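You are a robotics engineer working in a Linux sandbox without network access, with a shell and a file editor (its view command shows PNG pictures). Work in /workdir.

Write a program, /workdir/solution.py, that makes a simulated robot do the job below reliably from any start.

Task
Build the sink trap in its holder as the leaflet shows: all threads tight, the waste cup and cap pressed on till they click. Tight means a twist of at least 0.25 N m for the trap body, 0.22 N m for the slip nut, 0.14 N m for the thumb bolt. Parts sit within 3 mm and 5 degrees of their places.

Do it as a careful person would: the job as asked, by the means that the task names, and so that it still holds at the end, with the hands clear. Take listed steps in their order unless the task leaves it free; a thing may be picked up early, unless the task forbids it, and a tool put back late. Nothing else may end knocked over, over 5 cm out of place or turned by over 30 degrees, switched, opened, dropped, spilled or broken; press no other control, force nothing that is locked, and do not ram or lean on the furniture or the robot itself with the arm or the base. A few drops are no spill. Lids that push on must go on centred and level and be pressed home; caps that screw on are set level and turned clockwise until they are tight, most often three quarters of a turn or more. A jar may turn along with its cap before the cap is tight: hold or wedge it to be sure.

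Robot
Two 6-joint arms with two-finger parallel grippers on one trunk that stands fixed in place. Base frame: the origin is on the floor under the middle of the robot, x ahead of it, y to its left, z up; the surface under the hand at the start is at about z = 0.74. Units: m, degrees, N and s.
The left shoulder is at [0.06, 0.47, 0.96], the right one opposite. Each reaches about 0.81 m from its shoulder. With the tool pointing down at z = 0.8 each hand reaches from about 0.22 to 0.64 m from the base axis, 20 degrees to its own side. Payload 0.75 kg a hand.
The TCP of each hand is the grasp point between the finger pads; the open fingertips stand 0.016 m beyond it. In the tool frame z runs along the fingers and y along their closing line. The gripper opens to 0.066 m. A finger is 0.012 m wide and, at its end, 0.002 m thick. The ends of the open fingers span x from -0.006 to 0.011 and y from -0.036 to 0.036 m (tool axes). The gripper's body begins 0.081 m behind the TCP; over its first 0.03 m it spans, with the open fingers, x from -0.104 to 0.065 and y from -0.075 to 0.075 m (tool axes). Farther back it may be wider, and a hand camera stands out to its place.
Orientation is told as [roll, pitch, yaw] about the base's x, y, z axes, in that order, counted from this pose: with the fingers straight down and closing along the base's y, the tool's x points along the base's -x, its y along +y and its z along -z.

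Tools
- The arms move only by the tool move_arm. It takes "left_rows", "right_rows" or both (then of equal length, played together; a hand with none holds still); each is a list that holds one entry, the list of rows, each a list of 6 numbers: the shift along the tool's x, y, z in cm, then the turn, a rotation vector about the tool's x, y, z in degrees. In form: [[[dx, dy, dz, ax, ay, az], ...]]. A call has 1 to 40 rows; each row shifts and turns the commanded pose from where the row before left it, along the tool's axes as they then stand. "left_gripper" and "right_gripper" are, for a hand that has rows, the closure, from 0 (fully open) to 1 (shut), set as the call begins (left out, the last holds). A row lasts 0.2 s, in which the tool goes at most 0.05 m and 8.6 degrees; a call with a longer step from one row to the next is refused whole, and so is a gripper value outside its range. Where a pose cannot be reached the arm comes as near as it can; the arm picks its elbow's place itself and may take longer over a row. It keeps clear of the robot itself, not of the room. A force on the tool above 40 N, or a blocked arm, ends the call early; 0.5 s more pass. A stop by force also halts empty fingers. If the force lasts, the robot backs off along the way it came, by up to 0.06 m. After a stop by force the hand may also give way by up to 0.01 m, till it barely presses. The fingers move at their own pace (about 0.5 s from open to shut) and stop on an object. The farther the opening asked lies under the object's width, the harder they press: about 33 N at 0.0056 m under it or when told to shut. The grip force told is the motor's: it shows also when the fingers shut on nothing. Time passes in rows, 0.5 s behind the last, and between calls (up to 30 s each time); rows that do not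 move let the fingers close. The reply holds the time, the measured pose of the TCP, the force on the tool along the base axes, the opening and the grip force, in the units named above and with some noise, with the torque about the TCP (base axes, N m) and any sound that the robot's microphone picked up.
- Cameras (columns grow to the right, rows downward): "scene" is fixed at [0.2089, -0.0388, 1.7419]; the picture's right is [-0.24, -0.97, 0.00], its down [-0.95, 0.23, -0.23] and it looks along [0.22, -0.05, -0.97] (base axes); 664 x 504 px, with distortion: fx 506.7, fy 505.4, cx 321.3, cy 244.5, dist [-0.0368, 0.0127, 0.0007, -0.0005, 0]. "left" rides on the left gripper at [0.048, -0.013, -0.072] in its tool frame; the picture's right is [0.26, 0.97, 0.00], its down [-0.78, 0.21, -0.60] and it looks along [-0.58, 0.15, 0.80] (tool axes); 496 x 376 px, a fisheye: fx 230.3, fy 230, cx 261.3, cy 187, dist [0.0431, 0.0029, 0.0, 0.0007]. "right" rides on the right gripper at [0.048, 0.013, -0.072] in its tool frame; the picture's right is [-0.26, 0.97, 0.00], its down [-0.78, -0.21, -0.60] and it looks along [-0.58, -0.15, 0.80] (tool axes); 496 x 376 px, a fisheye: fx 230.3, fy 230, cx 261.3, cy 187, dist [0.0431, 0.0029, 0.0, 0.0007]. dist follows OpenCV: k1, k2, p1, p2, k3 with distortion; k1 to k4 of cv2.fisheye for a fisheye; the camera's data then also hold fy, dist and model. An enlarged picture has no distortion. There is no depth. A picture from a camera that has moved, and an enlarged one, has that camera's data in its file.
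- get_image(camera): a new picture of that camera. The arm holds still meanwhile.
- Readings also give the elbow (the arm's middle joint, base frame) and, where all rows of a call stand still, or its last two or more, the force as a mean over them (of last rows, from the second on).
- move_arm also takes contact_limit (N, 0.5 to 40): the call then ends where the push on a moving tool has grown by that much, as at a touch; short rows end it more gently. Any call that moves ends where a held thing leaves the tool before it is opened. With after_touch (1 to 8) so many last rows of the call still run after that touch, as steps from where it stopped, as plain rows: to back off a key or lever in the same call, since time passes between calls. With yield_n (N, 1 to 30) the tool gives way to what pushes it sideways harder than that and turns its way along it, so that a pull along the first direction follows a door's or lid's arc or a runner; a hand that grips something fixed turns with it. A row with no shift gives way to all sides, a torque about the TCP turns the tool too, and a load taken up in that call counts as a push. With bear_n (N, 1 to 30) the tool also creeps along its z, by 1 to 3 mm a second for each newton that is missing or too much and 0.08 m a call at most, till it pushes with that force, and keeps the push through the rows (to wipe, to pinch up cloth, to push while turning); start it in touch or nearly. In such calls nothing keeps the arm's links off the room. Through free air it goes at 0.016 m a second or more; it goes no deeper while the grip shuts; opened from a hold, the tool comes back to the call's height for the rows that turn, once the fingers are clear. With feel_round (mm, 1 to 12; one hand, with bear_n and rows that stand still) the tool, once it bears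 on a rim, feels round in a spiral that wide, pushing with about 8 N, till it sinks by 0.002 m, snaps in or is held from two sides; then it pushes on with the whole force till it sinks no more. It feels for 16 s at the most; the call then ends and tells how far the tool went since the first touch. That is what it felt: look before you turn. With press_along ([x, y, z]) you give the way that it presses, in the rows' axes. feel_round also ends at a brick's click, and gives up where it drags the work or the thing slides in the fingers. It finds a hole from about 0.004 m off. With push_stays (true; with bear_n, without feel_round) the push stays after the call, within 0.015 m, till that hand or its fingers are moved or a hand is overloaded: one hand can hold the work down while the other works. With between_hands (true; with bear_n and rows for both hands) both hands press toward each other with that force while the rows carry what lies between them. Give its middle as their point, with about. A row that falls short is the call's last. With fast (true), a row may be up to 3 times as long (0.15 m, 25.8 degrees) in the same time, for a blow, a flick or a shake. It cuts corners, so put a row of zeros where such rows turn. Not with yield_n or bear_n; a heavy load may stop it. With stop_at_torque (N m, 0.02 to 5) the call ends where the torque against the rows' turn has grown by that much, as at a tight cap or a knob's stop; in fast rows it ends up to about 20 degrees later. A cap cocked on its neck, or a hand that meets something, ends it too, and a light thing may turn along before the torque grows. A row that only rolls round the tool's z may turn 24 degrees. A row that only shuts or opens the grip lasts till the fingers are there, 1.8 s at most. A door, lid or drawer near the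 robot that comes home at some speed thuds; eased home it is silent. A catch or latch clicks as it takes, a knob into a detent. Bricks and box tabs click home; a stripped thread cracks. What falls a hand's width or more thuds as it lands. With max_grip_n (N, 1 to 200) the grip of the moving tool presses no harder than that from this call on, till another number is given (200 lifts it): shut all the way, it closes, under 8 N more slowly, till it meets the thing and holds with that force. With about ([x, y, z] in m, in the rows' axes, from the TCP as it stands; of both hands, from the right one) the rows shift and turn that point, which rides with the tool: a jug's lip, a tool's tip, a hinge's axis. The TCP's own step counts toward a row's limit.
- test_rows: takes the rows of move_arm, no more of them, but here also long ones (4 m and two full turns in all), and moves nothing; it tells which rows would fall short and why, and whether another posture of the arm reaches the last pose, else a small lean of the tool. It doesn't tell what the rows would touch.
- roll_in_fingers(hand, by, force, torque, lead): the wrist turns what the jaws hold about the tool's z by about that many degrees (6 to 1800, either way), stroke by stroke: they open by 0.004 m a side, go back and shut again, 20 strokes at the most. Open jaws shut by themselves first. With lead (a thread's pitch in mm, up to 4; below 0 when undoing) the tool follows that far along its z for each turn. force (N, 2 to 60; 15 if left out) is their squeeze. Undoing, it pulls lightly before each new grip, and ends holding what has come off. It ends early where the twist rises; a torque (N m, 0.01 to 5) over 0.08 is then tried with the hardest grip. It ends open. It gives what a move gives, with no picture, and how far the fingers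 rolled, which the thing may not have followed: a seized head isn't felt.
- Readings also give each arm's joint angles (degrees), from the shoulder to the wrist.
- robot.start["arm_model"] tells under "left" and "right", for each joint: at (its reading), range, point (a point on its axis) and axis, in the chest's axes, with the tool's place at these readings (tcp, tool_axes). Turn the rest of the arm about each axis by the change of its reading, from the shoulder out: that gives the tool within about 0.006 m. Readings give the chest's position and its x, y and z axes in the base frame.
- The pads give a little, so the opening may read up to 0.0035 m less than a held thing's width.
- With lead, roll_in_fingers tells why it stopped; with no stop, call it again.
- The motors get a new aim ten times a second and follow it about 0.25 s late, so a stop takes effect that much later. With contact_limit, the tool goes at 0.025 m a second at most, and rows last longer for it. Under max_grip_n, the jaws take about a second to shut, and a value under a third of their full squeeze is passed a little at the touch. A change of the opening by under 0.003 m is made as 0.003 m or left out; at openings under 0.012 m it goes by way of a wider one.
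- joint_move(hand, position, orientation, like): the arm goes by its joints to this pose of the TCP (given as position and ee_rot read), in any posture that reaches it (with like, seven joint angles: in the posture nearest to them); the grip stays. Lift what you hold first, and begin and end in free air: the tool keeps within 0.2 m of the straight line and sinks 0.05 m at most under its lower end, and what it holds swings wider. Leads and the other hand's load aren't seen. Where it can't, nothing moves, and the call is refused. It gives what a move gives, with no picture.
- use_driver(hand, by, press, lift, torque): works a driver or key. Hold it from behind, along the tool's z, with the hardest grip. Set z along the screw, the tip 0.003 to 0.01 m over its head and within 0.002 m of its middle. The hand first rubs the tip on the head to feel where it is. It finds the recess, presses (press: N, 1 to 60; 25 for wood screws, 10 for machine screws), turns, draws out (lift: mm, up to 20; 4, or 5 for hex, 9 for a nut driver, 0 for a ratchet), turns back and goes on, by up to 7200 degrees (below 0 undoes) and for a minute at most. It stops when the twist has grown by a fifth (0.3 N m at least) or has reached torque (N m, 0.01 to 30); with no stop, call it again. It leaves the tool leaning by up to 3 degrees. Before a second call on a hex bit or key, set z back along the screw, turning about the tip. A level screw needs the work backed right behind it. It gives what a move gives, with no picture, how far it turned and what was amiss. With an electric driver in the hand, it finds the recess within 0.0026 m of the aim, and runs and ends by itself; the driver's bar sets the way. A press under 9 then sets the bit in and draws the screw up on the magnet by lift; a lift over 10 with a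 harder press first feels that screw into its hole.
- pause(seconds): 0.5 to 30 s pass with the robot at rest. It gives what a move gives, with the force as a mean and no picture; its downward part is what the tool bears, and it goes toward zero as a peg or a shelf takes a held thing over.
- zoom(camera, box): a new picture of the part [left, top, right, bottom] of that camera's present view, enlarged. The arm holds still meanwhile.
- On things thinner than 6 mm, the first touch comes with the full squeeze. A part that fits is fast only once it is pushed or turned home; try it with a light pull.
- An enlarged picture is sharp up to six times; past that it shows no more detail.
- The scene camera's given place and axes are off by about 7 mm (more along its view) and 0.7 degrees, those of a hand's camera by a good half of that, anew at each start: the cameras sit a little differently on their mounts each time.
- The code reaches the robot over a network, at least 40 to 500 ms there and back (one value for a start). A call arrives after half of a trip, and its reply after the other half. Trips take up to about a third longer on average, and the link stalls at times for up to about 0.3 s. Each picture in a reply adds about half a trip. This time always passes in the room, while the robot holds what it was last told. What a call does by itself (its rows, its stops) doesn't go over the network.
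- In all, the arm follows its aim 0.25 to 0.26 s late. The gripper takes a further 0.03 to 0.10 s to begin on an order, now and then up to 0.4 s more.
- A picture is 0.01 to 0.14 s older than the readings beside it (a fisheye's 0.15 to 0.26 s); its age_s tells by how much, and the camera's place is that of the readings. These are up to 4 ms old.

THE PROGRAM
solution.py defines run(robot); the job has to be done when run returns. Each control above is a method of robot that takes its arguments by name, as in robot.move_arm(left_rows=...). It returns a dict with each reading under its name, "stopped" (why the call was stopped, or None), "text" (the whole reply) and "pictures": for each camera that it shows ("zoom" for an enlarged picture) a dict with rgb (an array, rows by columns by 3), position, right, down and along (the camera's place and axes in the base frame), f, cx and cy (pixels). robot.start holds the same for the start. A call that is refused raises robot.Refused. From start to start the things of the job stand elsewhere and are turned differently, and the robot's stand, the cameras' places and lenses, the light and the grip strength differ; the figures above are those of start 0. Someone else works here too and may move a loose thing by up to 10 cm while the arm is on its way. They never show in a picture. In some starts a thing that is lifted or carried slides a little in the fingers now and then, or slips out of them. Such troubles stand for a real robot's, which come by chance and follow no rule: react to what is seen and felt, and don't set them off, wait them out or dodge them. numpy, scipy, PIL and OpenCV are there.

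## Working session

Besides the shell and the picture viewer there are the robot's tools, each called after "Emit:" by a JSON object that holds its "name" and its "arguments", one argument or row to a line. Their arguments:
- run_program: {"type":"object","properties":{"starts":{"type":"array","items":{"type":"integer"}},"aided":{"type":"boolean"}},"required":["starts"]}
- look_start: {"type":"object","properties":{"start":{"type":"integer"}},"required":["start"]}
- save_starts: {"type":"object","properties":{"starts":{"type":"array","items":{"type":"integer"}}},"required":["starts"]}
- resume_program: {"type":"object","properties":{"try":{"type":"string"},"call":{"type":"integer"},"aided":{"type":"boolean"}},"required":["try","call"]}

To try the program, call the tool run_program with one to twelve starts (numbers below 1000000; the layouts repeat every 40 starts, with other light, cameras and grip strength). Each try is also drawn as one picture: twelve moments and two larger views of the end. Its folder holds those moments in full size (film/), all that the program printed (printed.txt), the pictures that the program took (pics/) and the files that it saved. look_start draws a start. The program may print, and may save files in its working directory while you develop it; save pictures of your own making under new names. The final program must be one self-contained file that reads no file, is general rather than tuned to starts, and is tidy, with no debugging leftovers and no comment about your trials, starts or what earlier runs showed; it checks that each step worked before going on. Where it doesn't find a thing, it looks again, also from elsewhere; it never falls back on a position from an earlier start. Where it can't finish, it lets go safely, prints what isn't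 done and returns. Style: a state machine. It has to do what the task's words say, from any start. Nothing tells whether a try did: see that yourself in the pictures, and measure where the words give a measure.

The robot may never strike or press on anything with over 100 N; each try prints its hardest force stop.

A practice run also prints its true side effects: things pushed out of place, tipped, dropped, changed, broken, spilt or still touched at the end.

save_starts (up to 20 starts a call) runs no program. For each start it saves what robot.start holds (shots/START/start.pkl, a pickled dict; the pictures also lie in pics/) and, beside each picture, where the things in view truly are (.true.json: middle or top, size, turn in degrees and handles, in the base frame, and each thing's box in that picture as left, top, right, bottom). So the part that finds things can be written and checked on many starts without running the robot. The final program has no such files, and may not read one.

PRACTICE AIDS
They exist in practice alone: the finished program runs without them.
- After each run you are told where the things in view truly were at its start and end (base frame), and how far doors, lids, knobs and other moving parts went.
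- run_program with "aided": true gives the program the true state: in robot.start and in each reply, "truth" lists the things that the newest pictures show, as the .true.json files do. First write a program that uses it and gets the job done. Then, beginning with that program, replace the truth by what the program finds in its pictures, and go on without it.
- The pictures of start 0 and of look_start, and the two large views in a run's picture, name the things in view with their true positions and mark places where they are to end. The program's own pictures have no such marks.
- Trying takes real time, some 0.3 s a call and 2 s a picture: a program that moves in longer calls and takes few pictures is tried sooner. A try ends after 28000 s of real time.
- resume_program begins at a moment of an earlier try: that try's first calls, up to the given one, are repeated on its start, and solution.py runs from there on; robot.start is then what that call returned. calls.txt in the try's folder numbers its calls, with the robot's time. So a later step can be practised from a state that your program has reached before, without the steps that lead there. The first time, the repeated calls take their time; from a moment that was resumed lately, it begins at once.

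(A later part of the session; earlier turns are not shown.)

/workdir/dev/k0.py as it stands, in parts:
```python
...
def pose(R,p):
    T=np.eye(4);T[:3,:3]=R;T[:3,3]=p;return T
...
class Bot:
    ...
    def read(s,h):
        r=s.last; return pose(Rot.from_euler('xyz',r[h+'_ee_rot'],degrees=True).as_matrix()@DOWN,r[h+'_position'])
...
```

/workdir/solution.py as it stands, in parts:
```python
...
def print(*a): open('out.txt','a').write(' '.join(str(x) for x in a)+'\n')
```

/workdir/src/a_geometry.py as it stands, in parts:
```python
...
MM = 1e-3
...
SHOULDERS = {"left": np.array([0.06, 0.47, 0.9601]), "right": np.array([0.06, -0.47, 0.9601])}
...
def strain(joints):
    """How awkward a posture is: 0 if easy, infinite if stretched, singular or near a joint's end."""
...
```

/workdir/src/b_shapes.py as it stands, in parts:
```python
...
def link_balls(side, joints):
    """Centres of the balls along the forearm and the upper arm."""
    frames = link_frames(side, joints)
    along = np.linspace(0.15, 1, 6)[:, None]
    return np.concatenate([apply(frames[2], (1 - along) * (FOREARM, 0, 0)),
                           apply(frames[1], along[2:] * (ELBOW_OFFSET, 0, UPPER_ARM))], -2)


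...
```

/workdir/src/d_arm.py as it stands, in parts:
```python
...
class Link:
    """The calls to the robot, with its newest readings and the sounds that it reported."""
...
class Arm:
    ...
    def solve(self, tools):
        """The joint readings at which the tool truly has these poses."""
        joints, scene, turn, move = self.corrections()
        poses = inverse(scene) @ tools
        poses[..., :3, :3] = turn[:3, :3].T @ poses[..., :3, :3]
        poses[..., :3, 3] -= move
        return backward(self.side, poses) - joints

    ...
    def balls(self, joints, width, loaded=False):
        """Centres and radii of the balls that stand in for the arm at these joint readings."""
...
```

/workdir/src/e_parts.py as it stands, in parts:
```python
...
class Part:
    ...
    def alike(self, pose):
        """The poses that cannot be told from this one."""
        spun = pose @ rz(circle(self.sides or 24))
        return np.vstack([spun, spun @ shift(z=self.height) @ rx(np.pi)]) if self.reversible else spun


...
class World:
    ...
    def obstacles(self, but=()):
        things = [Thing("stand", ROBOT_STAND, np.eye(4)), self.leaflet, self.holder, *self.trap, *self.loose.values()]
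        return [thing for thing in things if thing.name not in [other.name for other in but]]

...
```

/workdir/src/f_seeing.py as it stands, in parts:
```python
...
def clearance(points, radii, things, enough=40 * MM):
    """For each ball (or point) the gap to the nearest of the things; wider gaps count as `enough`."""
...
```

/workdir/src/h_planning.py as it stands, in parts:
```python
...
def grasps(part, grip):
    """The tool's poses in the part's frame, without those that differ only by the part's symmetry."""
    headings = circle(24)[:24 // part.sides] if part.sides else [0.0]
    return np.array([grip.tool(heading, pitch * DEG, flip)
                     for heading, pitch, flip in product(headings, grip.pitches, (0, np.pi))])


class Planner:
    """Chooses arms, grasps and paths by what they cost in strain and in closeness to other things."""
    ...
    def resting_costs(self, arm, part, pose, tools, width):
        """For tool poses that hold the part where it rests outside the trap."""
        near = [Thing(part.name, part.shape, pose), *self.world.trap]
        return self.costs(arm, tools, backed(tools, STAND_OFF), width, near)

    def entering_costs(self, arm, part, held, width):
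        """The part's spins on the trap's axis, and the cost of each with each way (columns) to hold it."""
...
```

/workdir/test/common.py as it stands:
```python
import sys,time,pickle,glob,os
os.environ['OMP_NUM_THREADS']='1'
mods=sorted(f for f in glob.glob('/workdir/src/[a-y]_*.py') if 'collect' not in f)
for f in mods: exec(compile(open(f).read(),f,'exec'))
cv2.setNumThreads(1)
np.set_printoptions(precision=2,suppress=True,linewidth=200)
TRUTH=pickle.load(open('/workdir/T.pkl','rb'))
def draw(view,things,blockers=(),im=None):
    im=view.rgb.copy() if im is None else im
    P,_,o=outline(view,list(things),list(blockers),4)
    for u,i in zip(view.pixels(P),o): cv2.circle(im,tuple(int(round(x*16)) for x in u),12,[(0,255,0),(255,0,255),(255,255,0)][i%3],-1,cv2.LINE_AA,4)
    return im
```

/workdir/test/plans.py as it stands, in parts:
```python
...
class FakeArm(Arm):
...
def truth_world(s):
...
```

```bash
cd /workdir; cat src/g_looking.py src/h_planning.py; cat test/plans.py; cat test/survey.py; cat old/e_collect.py
```

```text
# ----------------------------------------------------------------------------- the hand's own view

def look(arm, other_arm, world, focus=None, doubt=()):
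    """Finds the hand camera against the board and all on it, and fits the focus within its doubt.

    Gives the view and how well the focus fitted.
    """
    world.straighten()
    slopes, camera_doubt = arm.camera_doubt()
    view = arm.picture()
    standing = [world.holder, *world.trap]
    loose = [thing for thing in world.loose.values() if thing is focus or view.shows(view.pixels(thing.pose[:3, 3]))]
    things = [world.board, *standing, *loose]
    blockers = [arm.gripper(), other_arm.gripper()] + ([arm.carried()] if arm.load else [])
    freedoms = [Freedom(things, view.eye, np.linalg.cholesky(camera_doubt)),
                Freedom.within(standing, world.holder.pose, (0, 0, 0.3), (0.5, 0.5, 0))]
    for swaying, play in ((world.trap, 0.7), (world.trap[3:], 0.2)):
        if swaying:
            freedoms.append(Freedom.within(swaying, swaying[0].pose, (0.4, 0.4, 2), (play, play, 0.3)))
    freedoms += [part_freedoms(thing, 3, 2.5)[0] for thing in loose if thing is not focus]
    if focus:
        freedoms += part_freedoms(focus, *doubt)

    def fits():
        for scale in (1.0, 1.0, 1.6, 2.5):
            fit = Fit(view, things, blockers, freedoms)
            fit.hunt(0, scale=scale)
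            if focus:
                fit.hunt(len(freedoms) - 2, rounds=5, spacing=8)
            yield fit.refine()

    fit = best_fit(fits(), GOOD_FIT, lambda one: (one.quality() + one.quality([focus] if focus else None)) / 2)
    quality = fit.quality([focus])
    if max(fit.quality(), fit.quality([thing for thing in things if thing is not focus])) < FAIR_FIT:
        arm.lose_bearings()
        raise Setback(f"the {arm.side} hand's camera does not see what it should")
    root = freedoms[0].root
    camera = inverse(fit.motion(world.board)) @ view.pose
    arm.correct(camera, root @ fit.spread[:6, :6] @ root.T, slopes, camera_doubt)
    view.pose = arm.tool @ arm.mount
    moved = standing + [thing for thing in loose if thing is focus and quality > FAIR_FIT]
    for thing, pose in [(thing, fit.placed(thing, slice(1, None))) for thing in moved]:
        thing.pose = pose
    return view, quality


def best_spin(view, thing, blockers):
    """The thing's pose turned about its own axis to where its outline fits best."""
    def evidence(pose):
        points, tangents, _ = outline(view, [Thing(thing.name, thing.shape, pose)], blockers, 5)
        places = view.index(view.pixels(points))[:, None]
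        return view.closeness(places, view.normals(points, tangents), 3)[0] - POOR_FIT * len(points)

    sides = PARTS[thing.name].sides
    return max(thing.pose @ rz(wrap(circle(30)) / sides), key=evidence) if sides else thing.pose


def fit_load(view, arm, world):
    """Finds how the part sits in the fingers, in which it may have slid or swung. Gives the fit's quality."""
    carried, blockers = arm.carried(), [arm.gripper(), *world.trap]
    spin = part_freedoms(carried, 0, 0)[1]

    def fits():
        for scale in (1, 2, 4, 4):
            play = Freedom.within([carried], arm.tool @ shift(*PAD), (2, 4 * scale, 2), (1.5 * scale, 1, 1.5 * scale))
            fit = Fit(view, [carried], blockers, [play, spin])
            fit.hunt(0, rounds=4 + scale, spacing=7)
            yield fit.refine()

    fit = best_fit(fits(), GOOD_FIT)
    if fit.quality() > FAIR_FIT:
        arm.load.pose = inverse(arm.tool) @ fit.placed(carried)
    return fit.quality()


# ---------------------------------------------------------------------------------------- planning

STAND_OFF = 62 * MM
STEEPEST = 72 * DEG  # the most that a hand leans when it picks or places
STAGING_COST = 6.0  # of putting a part down to take it anew, in units of strain
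OUTLET_TO_THE_FRONT = np.pi + 11 * DEG  # how the trap body starts on its thread to end as the leaflet shows


@dataclass
class Pick:
    """How to take a part, and where to put it down first if it cannot go straight into the trap."""
    arm: Arm
    grip: Grip
    pose: np.ndarray  # of the part, among those that look alike
    tool: np.ndarray
    rest: np.ndarray
    cost: float


@dataclass
class Sweep:
    """How a hand holds a part in the trap, and over which headings it can turn it clockwise."""
    arm: Arm
    pitch: float
    flip: float
    start: float
    span: float
    cost: float


@cache
def grasps(part, grip):
    """The tool's poses in the part's frame, without those that differ only by the part's symmetry."""
    headings = circle(24)[:24 // part.sides] if part.sides else [0.0]
    return np.array([grip.tool(heading, pitch * DEG, flip)
                     for heading, pitch, flip in product(headings, grip.pitches, (0, np.pi))])


class Planner:
    """Chooses arms, grasps and paths by what they cost in strain and in closeness to other things."""

    def __init__(self, world, arms):
        self.world, self.arms = world, arms

    def crowding(self, centres, radii, near=(), others=(), margin=5 * MM):
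        """The cost of coming close to things, infinite at a touch. Fingers may come near some of them."""
        ground = self.world.ground_level(centres.reshape(-1, 3)).reshape(centres.shape[:-1])
        close = np.minimum(centres[..., 2] - radii - ground, clearance(centres, radii, near))
        apart = clearance(centres, radii, [*self.world.obstacles(but=near), *others], 4 * margin + 20 * MM)
        room = (np.minimum(apart, close + 5 * MM) / (margin + 0.4 * radii)).min(-1)
        touch = (np.minimum(apart, close) < 0.3 * radii - 0.5 * MM).any(-1)
        return np.where(touch, np.inf, 6 * np.maximum(1 - room, 0) ** 2)

    def costs(self, arm, tools, stand_offs, width, near=(), others=(), steepest=STEEPEST, margin=5 * MM):
        """The cost of bringing the tool to each pose from its stand-off; infinite where that cannot be."""
        pitch = np.pi - tilt_of(tools)
        costs, upright = np.full(pitch.shape, np.inf), pitch < steepest
        joints, before = arm.solve(tools[upright]), arm.solve(stand_offs[upright])
        effort = strain(joints) + strain(before) / 2 + ((pitch[upright] / steepest - 0.45) / 0.36) ** 2
        usable = (effort < 20) & (abs(joints - before).max(-1) < 60 * DEG)
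        effort[usable] += self.crowding(*arm.balls(joints[usable], width), near, others, margin)
        costs[upright] = np.where(usable, effort, np.inf)
        return costs

    # Taking parts and bringing them in

    def resting_costs(self, arm, part, pose, tools, width):
        """For tool poses that hold the part where it rests outside the trap."""
        near = [Thing(part.name, part.shape, pose), *self.world.trap]
        return self.costs(arm, tools, backed(tools, STAND_OFF), width, near)

    def entering_costs(self, arm, part, held, width):
        """The part's spins on the trap's axis, and the cost of each with each way (columns) to hold it."""
        spins = circle(4) if part.sides == 4 else circle(24) + OUTLET_TO_THE_FRONT
        tools = (self.world.axis() @ shift(z=part.entry * MM) @ rz(spins))[:, None] @ held
        near = [*self.world.trap, Thing(part.name, part.shape, shift(z=-1))]
        costs = self.costs(arm, tools, raised(tools, (part.mouth + 30 - part.entry) * MM), width, near)
        costs += 1.5 * (tools[..., 2, 0] > 0)  # a camera on the high side sees little under the part
        if part.turns:
            costs = 0.6 * costs + 0.2 * (np.roll(costs, 1, 0) + np.roll(costs, 2, 0))
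        if part.sides == 1:
            costs[1:] += STAGING_COST + 3
        return spins, costs

    def rests(self, part):
        """Poses in which the part can be put down, on a few level spots with room around them."""
        spots = apply(self.world.board.pose, np.c_[grid(np.arange(-6, 3), np.arange(-12, 13)) * 0.03, np.zeros(225)])
        around = np.vstack([rim(radius, 0, count=24)[0] for radius in np.arange(5, 56, 10) * MM])
        levels = self.world.ground_level((spots[:, None] + around).reshape(-1, 3)).reshape(len(spots), -1)
        spots[:, 2] = levels[:, 0]
        others = self.world.obstacles(but=[part])
        room = np.minimum(*(clearance(spots + height * UP, 0, others, 0.1) for height in (5 * MM, 40 * MM)))
        merit = np.where((np.ptp(levels, axis=1) < MM) & (room > 60 * MM), room - 0.15 * abs(spots[:, 1]), -1)
        turns = list(rz(circle(4 if part.sides == 1 else 1))) if part.stands else []
        for roll in part.lying:
            turns += list(rz(circle(8)[:4 if part.reversible else 8]) @ ry(np.pi / 2) @ rz(roll * DEG))
        turns, rests = grounded(part, turns), []
        while merit.max() > -1 and len(rests) < 3 * len(turns):
            spot = spots[merit.argmax()]
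            rests += list(shift(*spot) @ turns)
            merit[norm(spots - spot) < 0.15] = -1
        return rests

    def pick(self, part, restlessness=0.0, stagings=0):
        """The cheapest way to take a loose part and get it into the trap; restlessness varies the choice."""
        hands = list(product(self.arms, part.grips))
        ways = [(arm, grip, held) for arm, grip in hands for held in grasps(part, grip)]

        def holding(pose):
            return np.hstack([self.resting_costs(arm, part, pose, part.alike(pose)[:, None] @ grasps(part, grip),
                                                 grip.opening) for arm, grip in hands])

        pose = self.world.loose[part.name].pose
        taking = holding(pose)
        taking += restlessness * RANDOM.random(taking.shape)
        ahead = np.hstack([self.entering_costs(arm, part, grasps(part, grip), grip.width * MM)[1].min(0)
                           for arm, grip in hands])
        detour, next_rests = STAGING_COST * (1 + stagings), [None] * len(ways)
        rests = self.rests(part) if (taking + ahead).min() > detour + 1 else []
        resting = np.array([holding(rest).min(0) for rest in rests])
        for _ in range(2 if rests else 0):
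            staged = detour + resting + (resting + ahead).min(1)[:, None]
            for way in np.flatnonzero(staged.min(0) < ahead):
                ahead[way], next_rests[way] = staged[:, way].min(), rests[staged[:, way].argmin()]
        alike, way = np.unravel_index(np.argmin(taking + ahead), taking.shape)
        if not np.isfinite(taking[alike, way] + ahead[way]):
            raise Setback("no hand can take it from where it lies")
        arm, grip, held = ways[way]
        turned = part.alike(pose)[alike]
        return Pick(arm, grip, spun_like(turned, pose), turned @ held, next_rests[way], taking[alike, way] + ahead[way])

    # Turning parts

    def sweep(self, arm, part, others=()):
        """The best pitch and range of headings for turning a part that is in the trap."""
        grip, thing, sweeps = part.grips[0], self.world.in_trap(part), []
        lift = self.world.top_near(thing.pose[:3, 3]) + 30 * MM - thing.pose[2, 3] - grip.height * MM
        headings = circle(72)
        for pitch, flip in product(np.array(FROM_THE_TOP[:6]) * DEG, (0, np.pi)):
            tools = self.world.axis() @ shift(z=part.seat * MM) @ grip.tool(headings, pitch, flip)
            costs = self.costs(arm, tools, raised(tools, lift), grip.opening, self.world.trap, others)
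            for steps in range(6, 25, 2):
                windows = np.array([np.roll(costs, step) for step in range(steps + 1)])
                total = (windows.max(0) + windows.mean(0)) / 2 + 3 * 24 / steps
                sweeps.append(Sweep(arm, pitch, flip, headings[total.argmin()], steps * 5 * DEG, total.min()))
        return min(sweeps, key=lambda sweep: sweep.cost)

    def steadying(self, part):
        """For turning a part with one hand while the other holds the waste cup: sweep, helper, helper's grasp."""
        cup = PARTS["waste cup"]
        held = cup.grips[1].tool(circle(36)[:, None], np.array([52, 60, 68, 80, 90]) * DEG).reshape(-1, 4, 4)
        held = shift(z=cup.seat * MM) @ np.vstack([held, held @ shift(*PAD) @ rz(np.pi) @ shift(*-PAD)])
        tools, plans = self.world.axis() @ held, []
        for arm, helper in permutations(self.arms):
            costs = self.costs(helper, tools, backed(tools, STAND_OFF), FULL_OPENING, self.world.trap,
                               steepest=150 * DEG)
            for k in np.argsort(costs)[:12:2]:
                if np.isfinite(costs[k]):
                    sweep = self.sweep(arm, part, [helper.body(helper.solve(tools[k]))])
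                    plans.append((costs[k] + sweep.cost, sweep, helper, held[k]))
        if not any(np.isfinite(plan[0]) for plan in plans):
            raise Setback("there is no room for both hands at the trap")
        return min(plans, key=lambda plan: plan[0])[1:]

    # Getting about

    def viewpoint(self, point, distances, arms):
        """The arm and the tool pose from which a point is seen most easily."""
        aimed = shift(*point) @ hand_pose(circle(24)[:, None], np.array([8, 20, 32, 44]) * DEG)
        tools = np.vstack([backed(aimed, distance).reshape(-1, 4, 4) for distance in distances])
        costs = np.array([self.costs(arm, tools, tools, FULL_OPENING, margin=40 * MM) for arm in arms])
        costs += 8 * norm(tools[:, :3, 3] - point)
        if not np.isfinite(costs.min()):
            raise Setback("no hand can get a look at the place")
        which, best = np.unravel_index(costs.argmin(), costs.shape)
        return arms[which], tools[best]

    def route(self, arm, goal):
        """Joint postures that lead the arm and its load clear of everything to the goal."""
        others = [other.body() for other in self.arms if other is not arm]
        ends = [arm.joints, goal]
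        vias = [arm.solve(raised(arm.tool_at(end), height)) for end in ends for height in (0.05, 0.12, 0.22)]
        vias += [np.r_[end[0], np.array([-20, 100, 0, 70, 0]) * DEG] for end in ends]
        stops = ends + [via for via in vias if np.isfinite(strain(via))]

        def length(first, second):
            return norm((stops[second] - stops[first]) * (1, 1, 1, 0.4, 0.4, 0.4)) + 0.1

        @cache
        def risk(first, second):
            path = np.linspace(stops[first], stops[second], 2 + int(length(first, second) / (2.5 * DEG)))[1:]
            margin = (22 if arm.has_bearings else 45) * MM
            return self.crowding(*arm.balls(path, arm.width, loaded=True), (), others, margin).sum() / 4

        def total(measure, path):
            return sum(map(measure, path, path[1:]))

        paths = [(0, *between, 1) for count in range(4) for between in permutations(range(2, len(stops)), count)]
        least, best = np.inf, None
        for path in sorted(paths, key=partial(total, length)):
            if total(length, path) < least and total(length, path) + total(risk, path) < least:
                least, best = total(length, path) + total(risk, path), path
        if best is None:
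            raise Setback(f"the {arm.side} arm finds no free way")
        return [stops[stop] for stop in best[1:]]


def parking(arm, eye):
    """The arm's resting posture beside the board, and the one that hides least from the scene camera."""
    inward = -np.sign(SHOULDERS[arm.side][1])
    postures = [backward(arm.side, shift(0.40, -0.52 * inward, 1.02) @ hand_pose(0.0, 10 * DEG))]
    postures += [np.array([waist * inward, -25, 115, 0, 90, 0]) * DEG for waist in (0, -60, 80)]
    rays = unit(np.c_[grid(np.linspace(0.26, 0.66, 9), np.linspace(-0.48, 0.36, 18)), np.full(162, BOARD_TOP)] - eye)
    centres, radii = arm.balls(np.array(postures), FULL_OPENING)
    covered = (norm(np.cross((centres - eye)[:, :, None], rays)) < radii[:, None] + 10 * MM).any(1).sum(1)
    return postures[0], postures[np.argmin(covered + np.arange(len(postures)) * 1.5)]


exec(open('/workdir/test/common.py').read())
class FakeRobot:
    start=pickle.load(open('/workdir/shots/0/start.pkl','rb'))
class FakeArm(Arm):
    q=None
    joints=property(lambda s: Arm.joints.fget(s) if s.q is None else s.q)
def truth_world(s):
    T=TRUTH[s]; w=World(); c=T['trap holder']['centre']; w.board.pose=shift(c[0],c[1],BOARD_TOP); w.holder.pose=w.board.pose.copy()
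    lf=T.get('sink trap leaflet'); w.leaflet.pose=w.board.pose@LEAFLET_PLACE
    if lf: w.leaflet.pose=shift(*lf['centre'][:2],.741)@rz((lf['yaw']+90)*DEG)@shift(-.0965)@ry(-63*DEG)
    rng=np.random.default_rng(s)
    for p in STEPS:
        if 'ring' in p.name: w.loose[p.name]=Thing(p.name,p.shape,w.board.pose@shift(-.045,.125 if 'lower' in p.name else -.125,.0075)); continue
        t=T[p.name]; ti=t['tilt']*DEG; m=np.array(t['centre'])
        if ti>1: R=rz(rng.uniform(0,7))@ry(ti)@rz(rng.choice([1,-1])*np.pi/2)
        elif ti>.05:
            l=m-w.board.pose[:3,3]; d=[abs(l[0]+.175),abs(l[1]+.265),abs(l[0]-.105),abs(l[1]-.265)]; R=rz(np.pi+np.argmin(d)*np.pi/2)@ry(ti)
        else: R=rz((t['yaw']-90)*DEG)
        w.loose[p.name]=Thing(p.name,p.shape,w.rested(p,shift(*m)@R@shift(-.0147*(p.sides==1),0,-p.height/2)))
    return w
if __name__=='__main__':
  for s in map(int,sys.argv[1:]):
    w=truth_world(s); link=Link(FakeRobot); arms=[FakeArm(link,h) for h in SHOULDERS]; P=Planner(w,arms); out=[]; t0=time.process_time()
    for a in arms: a.q=parking(a,np.array([.2,0,1.7]))[0]; a.has_bearings=True
    for p in STEPS:
        txt=''
        try:
            for n in range(3):
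                k=P.pick(p,0,n); a=k.arm; held=inverse(k.pose)@k.tool; txt+=f'{a.side[0].upper()}{round((np.pi-tilt_of(held))/DEG)}'+('f' if held[2,0]>0 else '')
                if k.rest is None: break
                w.loose[p.name].pose=k.rest; txt+='>'+('lie' if tilt_of(k.rest)>1 else 'up')+'>'
            txt+=f':{k.cost:.1f}'; rest=a.q; r=P.route(a,a.solve(backed(k.tool,STAND_OFF))); txt+='v'*(len(r)-1)
            a.q=a.solve(raised(k.tool,.04)); a.load=Thing(p.name,p.shape,inverse(held)); del w.loose[p.name]
            sp,c=P.entering_costs(a,p,held[None],k.grip.width*MM); r=P.route(a,a.solve(w.axis()@shift(z=(p.mouth+30)*MM)@rz(sp[c.argmin()])@held)); txt+='w'*(len(r)-1)
            if p.sides==1 and c.argmin(): txt+='(off)'
            a.q=rest; a.load=None
        except Setback as e: txt+=f' !!{e}'; w.loose.pop(p.name,0); a.q=rest; a.load=None
        w.put_in_trap(p,p.seat*MM,np.pi)
        try:
            if p.steadied: sw,h,held=P.steadying(p); txt+=f' H{round((np.pi-tilt_of(held))/DEG)}'+('f' if held[2,0]>0 else '')
            elif p.turns: sw=min((P.sweep(a,p) for a in arms),key=lambda x:x.cost)
            if p.turns: txt+=f' [{sw.arm.side[0].upper()}{sw.pitch/DEG:.0f}{"f"*(sw.flip>0)} {sw.span/DEG:.0f} {sw.cost:.1f}]'
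        except Setback as e: txt+=f' !!{e}'
        out.append(p.name.split()[-1][:3]+' '+txt)
    print(s,(w.board.pose[:2,3]*100).round().astype(int),f'{time.process_time()-t0:.0f}s','|'.join(out),flush=True)
exec(open('/workdir/test/common.py').read())
for f in sorted(glob.glob('/workdir/runs/*/survey.pkl')):
    s=int(f.split('start')[1].split('/')[0])
    if len(sys.argv)>1 and str(s) not in sys.argv[1:]: continue
    d=pickle.load(open(f,'rb')); t=time.process_time(); w=World()
    w.board.pose=blue_board(View(*d['whole'])); w.holder.pose=w.board.pose.copy(); b0=w.board.pose.copy(); v=View(*d['tiles'])
    log=[]; fl={}
    def DBG2(p,f):
        T=TRUTH[s%40]; c=np.array(T['trap holder']['centre']); m=apply(inverse(w.holder.pose),p.middle(f[2])[:3,3])+[c[0],c[1],BOARD_TOP]
        if min(norm(m-x['centre']) for x in T.values() if x['name'] in p.name)>.025 and f[1]>.5: fl[p.name[-6:]]=max(fl.get(p.name[-6:],0),round(float(f[1]),2))
    DBG=lambda n,a,q: log.append(f'{n[-6:]}{"*" if a else ""} {q:.2f}')
    try: locate_board(v,w); w.holder.pose=w.board.pose; locate_holder(v,w); locate_leaflet(v,w)
    except Setback as e: print(s,e); continue
    t1=time.process_time(); find_parts(v,w,STEPS,WORK_AREA); T=TRUTH[s%40]; c=np.array(T['trap holder']['centre']); msg=''; worst=0
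    for p in STEPS:
        if p.name not in w.loose: msg+=f' MISSING {p.name};'; continue
        th=w.loose[p.name]; m=apply(inverse(w.holder.pose),p.middle(th.pose)[:3,3])+[c[0],c[1],BOARD_TOP]
        tr=min([x for n,x in T.items() if x['name'] in p.name],key=lambda x:norm(m-x['centre'])); e=(m-tr['centre'])*1e3; ti=tilt_of(th.pose)/DEG
        if p.reversible: ti=min(ti,180-ti); tr['tilt']=min(tr['tilt'],180-tr['tilt'])
        if p.name=='trap body': e=(apply(inverse(w.holder.pose),apply(th.pose,np.array([.0147,0,.034])))+[c[0],c[1],BOARD_TOP]-tr['centre'])*1e3 if norm(e)>5 else e
        if norm(e)>4.5 or abs(ti-tr['tilt'])>7: msg+=f' {p.name} {e.round()} tilt {ti:.0f}/{tr["tilt"]};'
        else: worst=max(worst,norm(e))
    print(s,f'{t1-t:.1f}+{time.process_time()-t1:.1f}s',((w.holder.pose[:2,3]-c[:2])*1e3).round(),round(yaw_of(w.board.pose)/DEG,1),'worst',round(worst,1),'LF',((w.leaflet.pose[:2,3]-w.holder.pose[:2,3])*1e3).round(),round(yaw_of(w.leaflet.pose)/DEG),msg,'\n    ',' '.join(log),'FALSE',fl,flush=True)
    cv2.imwrite(f'/tmp/s{s}.png',draw(v,[w.board,w.holder,w.leaflet,*w.loose.values()])[...,::-1])
def stitched_view(link, corners, resolution=0.55 * MM):
    """Enlarged pictures from the scene camera, joined into one view that covers the corners."""
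    plain = View.of(link.robot.start["pictures"]["scene"])
    along = corners.mean(0) - plain.eye
    zoom = np.clip(norm(along) / resolution / plain.focal, 1, 5.5)
    right = unit(np.cross(along, np.cross(corners[1] - corners[0], along)))
    pose = shift(*plain.eye)
    pose[:3, :3] = np.c_[right, np.cross(unit(along), right), unit(along)]
    view = View(plain.rgb, zoom * plain.focal, (0, 0), pose)
    low, high = view.pixels(corners).min(0), view.pixels(corners).max(0)
    width, height = np.minimum(high - low, 2000).astype(int)
    view = View(np.zeros((height, width, 3), np.uint8), view.focal, -low, pose)
    wanted = cv2.convexHull(plain.pixels(corners).astype(np.float32))
    first, last = np.maximum(wanted.min((0, 1)), 0), np.minimum(wanted.max((0, 1)), plain.size)
    tile = plain.size / zoom
    counts = np.ceil((last - first) / (0.92 * tile)).astype(int)
    best = np.zeros((height, width), np.uint8)
    for index in np.ndindex(*counts):
        corner = np.clip(first + (last - first) * (np.array(index) + 0.5) / counts - tile / 2, 0, plain.size - tile)
        box = corner + tile * np.array([(0, 0), (1, 0), (1, 1), (0, 1)])
        if cv2.intersectConvexConvex(wanted, box.astype(np.float32))[0] > 0.02 * tile.prod():
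            part = link.zoom("scene", [*box[0], *box[2]])
            warp = partial(cv2.warpPerspective, M=view.projection @ inverse(part.projection), dsize=(width, height))
            rows, columns = (np.minimum(np.arange(n), np.arange(n)[::-1]) for n in part.rgb.shape[:2])
            depth = warp(np.minimum(np.minimum.outer(rows, columns), 255).astype(np.uint8))
            view.rgb[depth > best] = warp(part.rgb, flags=cv2.INTER_CUBIC)[depth > best]
            best = np.maximum(best, depth)
    return view


def parking(side, eye):
    """The resting posture that hides least of the table from the scene camera."""
    inward = -np.sign(SHOULDERS[side][1])
    postures = [backward(side, shift(0.40, -0.52 * inward, 1.02) @ hand_pose(0.0, 10 * DEG))]
    postures += [np.array([waist * inward, -25, 115, 0, 90, 0]) * DEG for waist in (0, -60, 80)]
    x, y = np.meshgrid(np.linspace(0.26, 0.66, 9), np.linspace(-0.48, 0.36, 18))
    rays = unit(np.c_[x.ravel(), y.ravel(), np.full(x.size, BOARD_TOP)] - eye)
    centres, radii = arm_balls(side, np.array(postures), hand_balls(FULL_OPENING))
    away = norm(np.cross((centres - eye)[:, :, None], rays))
    covered = (away < radii[:, None] + 10 * MM).any(1).sum(1)
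    return postures[0], postures[np.argmin(covered + np.arange(len(postures)) * 1.5)], covered


def run(robot):
    import pickle, time
    link = Link(robot); arms = {s: Arm(link, s) for s in SHOULDERS}; out = {}
    eye = View.of(robot.start['pictures']['scene']).eye
    for s, a in arms.items():
        rest, park, cov = parking(s, eye)
        t = link.readings['clock']
        a.jump(rest); m0 = a.mount
        t1 = link.readings['clock']
        ok = a.calibrate(); d = twist_between(m0, a.mount)
        a.squeeze(0, rows=6); gf = a.reading('grip_force'); w0 = a.width; a.squeeze(FULL_OPENING)
        if park is not rest: a.travel([park])
        print(s, cov, ok, (d[3:] * 1e3).round(1), 'gf', gf, w0, 'jump', round(t1 - t, 1), np.degrees(a.joints - park).round(1))
    W, H = View.of(robot.start['pictures']['scene']).size
    v = link.zoom('scene', (0, 0, W, H)); out['whole'] = (v.rgb, v.focal, v.centre, v.pose)
    c = [t for t in robot.start['truth'] if t['name'] == 'trap holder']
    c = np.array(c[0]['centre']) if c else np.array([.5, -.07, 0])
    corners = np.array([(c[0] + x, c[1] + y, z) for z in (.74, .82) for x in (-.26, .21) for y in (.41, -.39)])
    t = time.process_time()
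    v = stitched_view(link, corners); out['tiles'] = (v.rgb, v.focal, v.centre, v.pose); print(v.size, time.process_time() - t)
    cv2.imwrite('tiles.png', v.rgb[..., ::-1])
    pickle.dump(out, open('survey.pkl', 'wb'))
```

```bash
cd /workdir; cat test/common.py; cat dev/ops.py | head -220; ls dev runs | head -100
```

```text
import sys,time,pickle,glob,os
os.environ['OMP_NUM_THREADS']='1'
mods=sorted(f for f in glob.glob('/workdir/src/[a-y]_*.py') if 'collect' not in f)
for f in mods: exec(compile(open(f).read(),f,'exec'))
cv2.setNumThreads(1)
np.set_printoptions(precision=2,suppress=True,linewidth=200)
TRUTH=pickle.load(open('/workdir/T.pkl','rb'))
def draw(view,things,blockers=(),im=None):
    im=view.rgb.copy() if im is None else im
    P,_,o=outline(view,list(things),list(blockers),4)
    for u,i in zip(view.pixels(P),o): cv2.circle(im,tuple(int(round(x*16)) for x in u),12,[(0,255,0),(255,0,255),(255,255,0)][i%3],-1,cv2.LINE_AA,4)
    return im
from arm import *
PINCH=np.array([.0065,0,.014]); BZ=.748
def calibrate(a):
    v=a.shot((130,80,390,300)); m0=a.mount; x=np.zeros(6); P=[];Tn=[]
    for sg in(1,-1):
        for A,B,t0,t1,n,pol in (((-.86,0,16),(-24.5,6.56,-48),.04,.6,16,-1),((8,3.04,16),(14.3,13.36,-12),.06,.8,12,1),((8,0,16),(-.86,0,16),.25,.75,3,-1)):
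            A,B=[np.array([p[0],sg*(p[1]+a.width/2e-3),p[2]])*MM for p in(A,B)]; P.append(A+np.outer(np.linspace(t0,t1,n),B-A)); Tn+=[(B-A)/np.linalg.norm(B-A)*sg*pol]*n
    P,Tn=np.vstack(P),np.array(Tn); lg=np.log(v.img.max(2)+30); Pi=np.diag(1/np.array([.005]*3+[.004]*3)**2); F=shift(*m0[:3,3]); v.T=m0; loc=apply(inv(F),P)
    for reach in (40,25,15,8,4,3):
        W=apply(F,loc); uv,n=normals(v,W,Tn); s=np.arange(-reach-2,reach+2.01,.25); q=(uv[:,None]+s[None,:,None]*n[:,None]).astype(np.float32)
        pr=cv2.remap(lg,q[...,0],q[...,1],cv2.INTER_CUBIC,borderMode=cv2.BORDER_REPLICATE); g=pr[:,12:]-pr[:,:-12]; o=s[6:-6][g.argmax(1)]; ok=g.max(1)>.2
        J=np.einsum('nk,nkj->nj',n,jac(v,W,F[:3,3])); d=np.zeros(6)
        for it in range(8):
            wt=ok/(1+(o-J@d)**2/(reach/5)**2); d=np.linalg.solve((J.T*wt)@J+Pi,(J.T*wt)@o-Pi@x)
        F=twist(F,d); x+=d
    a.mount=shift(*m0[:3,3])@inv(F)@m0; print('mount',a.h,fmt(diff(a.mount,m0)),np.mean(ok&(np.abs(o)<1)))
def setup(w):
    c=np.array([t for t in w.r.start['truth'] if t['name']=='trap holder'][0]['centre'])-[.0005,0,0]; w.c=c; w.things={'board':shift(c[0],c[1],BZ),'ring1':shift(c[0]-.045,c[1]+.125,.7555),'ring2':shift(c[0]-.045,c[1]-.125,.7555)}; w.fixed=set(w.things)
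def shape(n): return M[n.rstrip('12')]
HT=dict(sed=.056,body=.068,tube=.095,washer=.007,nut=.02,cup=.041,strainer=.017,cap=.014,bolt=.042,ring=.0038)
def scene(w,names): return [(shape(n),w.things[n]) for n in names]
def hand_at(p,yaw,pitch,roll=0): return hand(p,yaw,pitch,roll)@shift(*-PINCH)
def radial(h,p): return np.degrees(np.arctan2(p[1]-SH[h][1],p[0]-SH[h][0]))
def look(a,box=(70,0,450,260),loc=True):
    w=a.w; v=a.shot(box)
    if loc: a.localise([v],scene(w,w.fixed),scene(w,set(w.things)-w.fixed))
    return v
def fit(v,name,T,others,ang,pos,rounds=5):
    ang,pos=np.broadcast_to(ang,3),np.broadcast_to(pos,3); cov=np.diag(np.r_[D(ang),np.array(pos)*MM])**2; c=apply(T,np.array([0,0,HT[name.rstrip('12')]/2])); th=[(shape(name),T)]; best=None
    for tr in range(2):
        F=coarse([v],th,others,c,cov,rounds) if tr else None; r=fine([v],th,others,c,cov,F)
        if best is None or r[2]>best[2]: best=r
    global lastq; F,H,q,n=best; lastq=q; T2=F@shift(*-c)@T; print(f'fit {name} #{v.n} q={q:.2f} n={n}',fmt(diff(T2,T)),'sd',fmt(np.sqrt(np.diag(np.linalg.inv(H+np.linalg.inv(cov)))))); return T2
def fitloose(a,v,name,ang=(.3,.3,5),pos=(2,2,.7)):
    w=a.w; w.things[name]=fit(v,name,w.things[name],scene(w,set(w.things)-{name})+a.own(),ang,pos); return w.things[name]
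def fitheld(a,v,ang=3,pos=1.5):
    n,g=a.held; T=fit(v,n,a.T@g,scene(a.w,a.w.things)+a.own()[:1],ang,pos); a.held=(n,inv(a.T)@T); return T
def show(a,v):
    cv2.imwrite(f'd{v.n:03d}.png',draw(v,scene(a.w,a.w.things)+a.own()[1:],a.own()[:1])[...,::-1])
def tilt(T): return np.degrees(np.arccos(min(1,T[2,2])))
def state(a,t=''): print(t,'z',round(apply(a.T,PINCH)[2]*1e3,1),'F',a.F,'Tq',a.Tq,'w',a.width,'gf',a.w.last[a.h+'_grip_force'],[l for l in a.w.last['text'].split('\n') if 'sound' in l or 'hear' in l])
def truthpose(w,name,k=0):
    c,yaw,t=w.tr(name)[k]; return pose(rz(D(yaw)),np.array(c)-[0,0,HT[name]/2])
def pick(a,name,h,pitch,yaw=None,force=None,open=.066,width=0,off=(0,0,0)):
    w=a.w; p=w.things[name][:3,3]; yaw=radial(a.h,p) if yaw is None else yaw; G=lambda:hand_at(apply(w.things[name],np.array([0,0,h]))+off,yaw,pitch)
    up=HT[name.rstrip('12')]-h
    a.joint(shift(0,0,up+.06)@G()); v=look(a); a.line(shift(0,0,up+.015)@G(),grip=1-open/.066); v=look(a); w.fixed.discard(name); fitloose(a,v,name); show(a,v)
    a.settle(shift(0,0,up+.004)@G(),.0012); print('at',fmt(a.settle(G(),.0009))); T0=a.T
    a.grip(width,force,rows=8); state(a,'gripped'); print('moved',fmt(diff(a.T,T0))); a.held=(name.rstrip('12'),inv(a.T)@w.things.pop(name))
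def held_to(a,T): return T@inv(a.held[1])
def release(a,name,T=None,width=.066):
    a.w.things[name]=a.T@a.held[1] if T is None else T; a.held=None; a.grip(width,200,rows=4)
def yawof(T): return np.arctan2(T[1,0]-T[0,1],T[0,0]+T[1,1])
KJ=np.array([145,190,270,30,130,15.])
def press(a,F,Tq=(0,0,0),rows=6,at=None,**k):
    q=a.q; J=jacobian(a.h,q,apply(fk(a.h,q),PINCH) if at is None else at); u=q+a.lag(q,0*q)+J.T@np.r_[Tq,F]/KJ
    return a.send([a.u+(u-a.u)*t for t in(.33,.66,1)]+[u]*rows,**k)
def hover(a,goal,n=2,tol=.0006,target=None,draw=True):
    for i in range(n):
        v=look(a); fitheld(a,v)
        if draw and i==n-1: show(a,v)
        print('hover',fmt(a.settle(held_to(a,goal),tol)))
def upright(a,p): return pose(rz(yawof(a.T@a.held[1])),p)
def about(c,deg): return shift(*c)@pose(rz(D(deg)),[0,0,0])@shift(*-c)
def turn(a,T0,c,d0,d1,F=0,Tq=0,step=4,**k):
    qs=[a.q]; n=int(np.ceil(abs(d1-d0)/step)); dz=apply(a.T,PINCH)[2]-apply(T0,PINCH)[2]
    for i in range(n): qs.append(a.solve(shift(0,0,dz if F else 0)@about(c,d0+(d1-d0)*(i+1)/n)@T0,qs[-1]))
    J=jacobian(a.h,qs[-1],apply(fk(a.h,qs[-1]),PINCH)); return a.follow(qs[1:],extra=J.T@np.r_[0,0,Tq,0,0,-F]/KJ,learn=not F,**k)
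def brief(a,names,t=''):
    w=a.w; r=w.last; extra=[l for l in r['text'].split('\n') if 'joints allow' not in l and not l.startswith(('clock','left','right','chest'))]
    P=apply(a.T,PINCH); print(t,'z',round(P[2]*1e3,1),'F',a.F,'Mz',round((a.Tq+np.cross(a.T[:3,3]-P,a.F))[2],2),a.width,*[f'{n}:{(np.array(x[0])*1e3).round().astype(int).tolist()},{x[1]:.0f},{x[2]}' for n in names for x in w.tr(n)[:1]],*extra)
def pick2(a,name,h,pitch,yaw,open=.066,width=0,off=(0,0,0),ang=(.3,.3,5),pos=(2,2,.7),force=200):
    w=a.w; up=HT[name.rstrip('12')]-h
    def G():
        T=w.things[name]; z=T[:3,2]; k=np.cross(UP,z); R=rv(k/max(1e-9,np.linalg.norm(k))*np.arccos(min(1,z[2])))
        return pose(R,T[:3,3])@hand_at(np.array([0,0,h])+off,yaw,pitch)
    a.joint(shift(0,0,up+.06)@G()); v=look(a); w.fixed.discard(name); fitloose(a,v,name,ang,pos); a.line(shift(0,0,up+.02)@G(),grip=1-open/.066); v=look(a); fitloose(a,v,name,np.minimum(ang,2),np.minimum(pos,1)); show(a,v)
    a.settle(shift(0,0,up+.004)@G(),.0012); print('at',fmt(a.settle(G(),.0009))); T0=a.T
    a.grip(width,force,rows=6); state(a,'gripped'); a.held=(name.rstrip('12'),inv(a.T)@w.things.pop(name))
def okq(a,T):
    q=ik(a.h,T); return q is not None and q[4]>D(20) and q[2]>D(38) and abs(q[3])<D(130) and abs(q[5])<D(150) and q[1]<D(66)
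def chooseyaw(a,name,h,pitch,pref):
    T=a.w.things[name]; z=T[:3,2]; k=np.cross(UP,z); R=rv(k/max(1e-9,np.linalg.norm(k))*np.arccos(min(1,z[2])))
    for y in sorted(range(-180,180,5),key=lambda y:abs(y-pref)):
        G=pose(R,T[:3,3])@hand_at([0,0,h],y,pitch)
        if okq(a,G) and okq(a,shift(0,0,.1)@G) and -G[2,2]>np.cos(D(47)): print('yaw',y); return y
def screw(a,name,h,pitch,mid,sw,N,n,zfine,open=.066,F=3,each=1):
    w=a.w; ab=lambda T:apply(T,np.array([0,0,h]))
    for k in range(n):
        T=w.things[name]; G=hand_at(ab(T),mid+sw/2,pitch); a.line(G,ang=6,grip=1-open/.066); v=look(a); T=fitloose(a,v,name,(1,1,.1),1.5); print(T[:3,3]*1e3)
        if k==0: show(a,v)
        c=ab(T); G=hand_at(c,mid+sw/2,pitch); a.settle(G,.0012,3); w.mark(f'{name}{k}')
        a.grip(0,200,rows=5); T0=a.T; m=8 if w.tr(name)[0][0][2]<zfine else each; y0=w.tr(name)[0][1]
        for i in range(m): turn(a,T0,c,-sw*i/m,-sw*(i+1)/m,F=F,relax=False); brief(a,N,f'{k}.{i}')
        dy=(y0-w.tr(name)[0][1])%360
        press(a,(0,0,0)); w.things[name]=about(c,-dy)@T; a.grip(open,rows=3)
        if not sw-25<dy<sw+25: break
dev:
T004.npy
arm.py
ba.py
k0.py
ops.py
plot.py
t1.py
t10.py
t11.py
t12.py
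t13.py
t14.py
t2.py
t3.py
t4.py
t5.py
t6.py
t7.py
t8.py
t9.py
v0.py
v1.py
v2.py
x0.py
x1.py
x10.py
x11.py
x12.py
x13.py
x14.py
x15.py
x16.py
x17.py
x18.py
x19.py
x2.py
x3.py
x4.py
x5.py
x6.py
x7.py
x8.py
x9.py

runs:
003_start0
004_start0
005_start0
006_start0
007_start0
007_start4
007_start8
008_start0
008_start4
009_start0
010_start0
010_start13
010_start4
010_start8
011_start4
012_start4
013_start4
014_start4
015_start4
016_start4
017_start4
018_start4
019_start0
020_start11
020_start4
020_start5
021_start4
022_start4
023_start4
024_start4
025_start4
026_start4
027_start4
028_start4
029_start4
030_start0
030_start7
031_start41
031_start42
031_start43
031_start45
031_start46
031_start48
031_start49
031_start50
031_start58
031_start61
031_start62
031_start71
```

```bash
cd /workdir; cat > /tmp/dbg.py <<'E'
import sys; sys.argv=['x']
src=open('/workdir/test/plans.py').read().split("if __name__")[0]
exec(src)
w=truth_world(0); link=Link(FakeRobot); arms=[FakeArm(link,h) for h in SHOULDERS]; P=Planner(w,arms)
p=STEPS[0]; pose=w.loose[p.name].pose; print(pose[:3,3], w.holder.pose[:3,3])
for a in arms:
  for g in p.grips:
    t=P.resting_costs(a,p,pose,p.alike(pose)[:,None]@grasps(p,g),g.opening); e=P.entering_costs(a,p,grasps(p,g),g.width*MM)[1]
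    print(a.side,t.min(),e.min())
a=arms[1]; g=p.grips[0]
tools=(p.alike(pose)[:,None]@grasps(p,g)).reshape(-1,4,4)
for a in arms:
  j=a.solve(tools); s=strain(j); k=np.nanargmin(s); print(s.min(), np.degrees(j[k]))
  c,r=a.balls(j[k],g.opening)
  for t in w.obstacles(): 
    cl=clearance(c,r,[t]); print(t.name, cl.min().round(4), cl.argmin())
E
python3 /tmp/dbg.py
```

```text
[0.55 0.01 0.75] [ 0.5  -0.12  0.75]
left inf inf
left inf inf
right inf inf
right inf inf
0.0 [-33.75  55.39  64.18 -64.93  35.    88.63]
stand -0.0395 57
leaflet 0.04 0
holder 0.04 0
sediment cup 0.006 15
lower sealing ring 0.04 0
trap body -0.0078 46
dip tube 0.04 0
red washer 0.04 0
slip nut 0.04 0
waste cup 0.04 0
upper sealing ring 0.04 0
waste strainer 0.04 0
thumb bolt 0.04 0
waste cap 0.04 0
0.0 [ 53.74  57.37  65.42 -84.26  33.01 105.02]
stand -0.027 57
leaflet 0.04 0
holder 0.0288 44
sediment cup 0.006 15
lower sealing ring 0.0252 46
trap body 0.0176 5
dip tube 0.033 50
red washer 0.04 0
slip nut 0.04 0
waste cup 0.04 0
upper sealing ring 0.04 0
waste strainer 0.04 0
thumb bolt 0.04 0
waste cap 0.04 0
```

```bash
cd /workdir; sed -i 's/along\[2:\] \* (ELBOW/along[4:] * (ELBOW/' src/b_shapes.py; sed -i "s/        txt=''/        txt=''; a=arms[0]; rest=a.q/" test/plans.py; (python3 test/plans.py 0 1 2 & python3 test/plans.py 3 4 5; wait)
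```

```text
3 [50 -6] 7s cup L52:1.5w|rin R36:0.1vw|bod L44:1.3w [R36 120 3.3]|tub L52:1.3w|was L44:1.0w|nut R36:0.1w [R36 110 3.5]|cup R36:0.0w|rin R36:0.0ww|str R36:0.0w|bol L80f>lie>L52:1.1ww H80f [R44 110 3.9]|cap R36:0.0w
0 [ 50 -12] 9s cup R36:0.8w|rin R36:0.0vw|bod L124>lie>L52:3.7ww [R28 120 3.0]|tub R36:0.0w|was R36:0.0vw|nut R36:0.0w [R28 120 3.1]|cup R36:0.0w|rin R36:0.0ww|str R36:0.0ww|bol L112>lie>L60:3.6w H80 [R44 100 4.3]|cap R28:0.1w
4 [50 -2] 5s cup L36:0.1w|rin L36:0.0w|bod L36:0.2w [R36 90 4.3]|tub L44:0.4w|was R36:0.0vww|nut R36:0.1w [R44 110 4.8]|cup R36:0.1ww|rin R36:0.1w|str R36:0.2w|bol L124>lie>L52:0.8w H68 [R44 80 5.5]|cap R36:0.2w
1 [50 -2] 8s cup L36:0.1|rin L36:0.0vw|bod L100f>lie>L44:1.4vw [R36 90 4.3]|tub L44:0.4w|was L36:0.3w|nut R36:0.0ww [R44 110 4.8]|cup R36:0.1ww|rin R36:0.1w|str R36:0.1w|bol R100>lie>R52:0.8ww H68 [R44 80 5.5]|cap R36:0.2w
5 [50 -2] 7s cup L36:0.1|rin L36:0.0vw|bod L112>lie>L52:10.2vw(off) [R36 90 4.3]|tub L44:0.4w|was L36:0.7w|nut R36:0.1w [R44 110 4.8]|cup R36:0.1w|rin R36:0.1w|str R36:0.1w|bol L60f:4.7w H68 [R44 80 5.5]|cap R36:0.2ww
2 [55 -2] 4s cup L36:1.4|rin L36:0.9w|bod L44:1.2w [R44 80 5.8]|tub L44:1.1w|was R44:0.5w|nut R44:0.6w [R44 70 6.3]|cup R44:0.5ww|rin R44:0.5w|str R44:0.6w|bol R52:0.8ww H68f [R52 60 8.3]|cap R44:1.2w
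```

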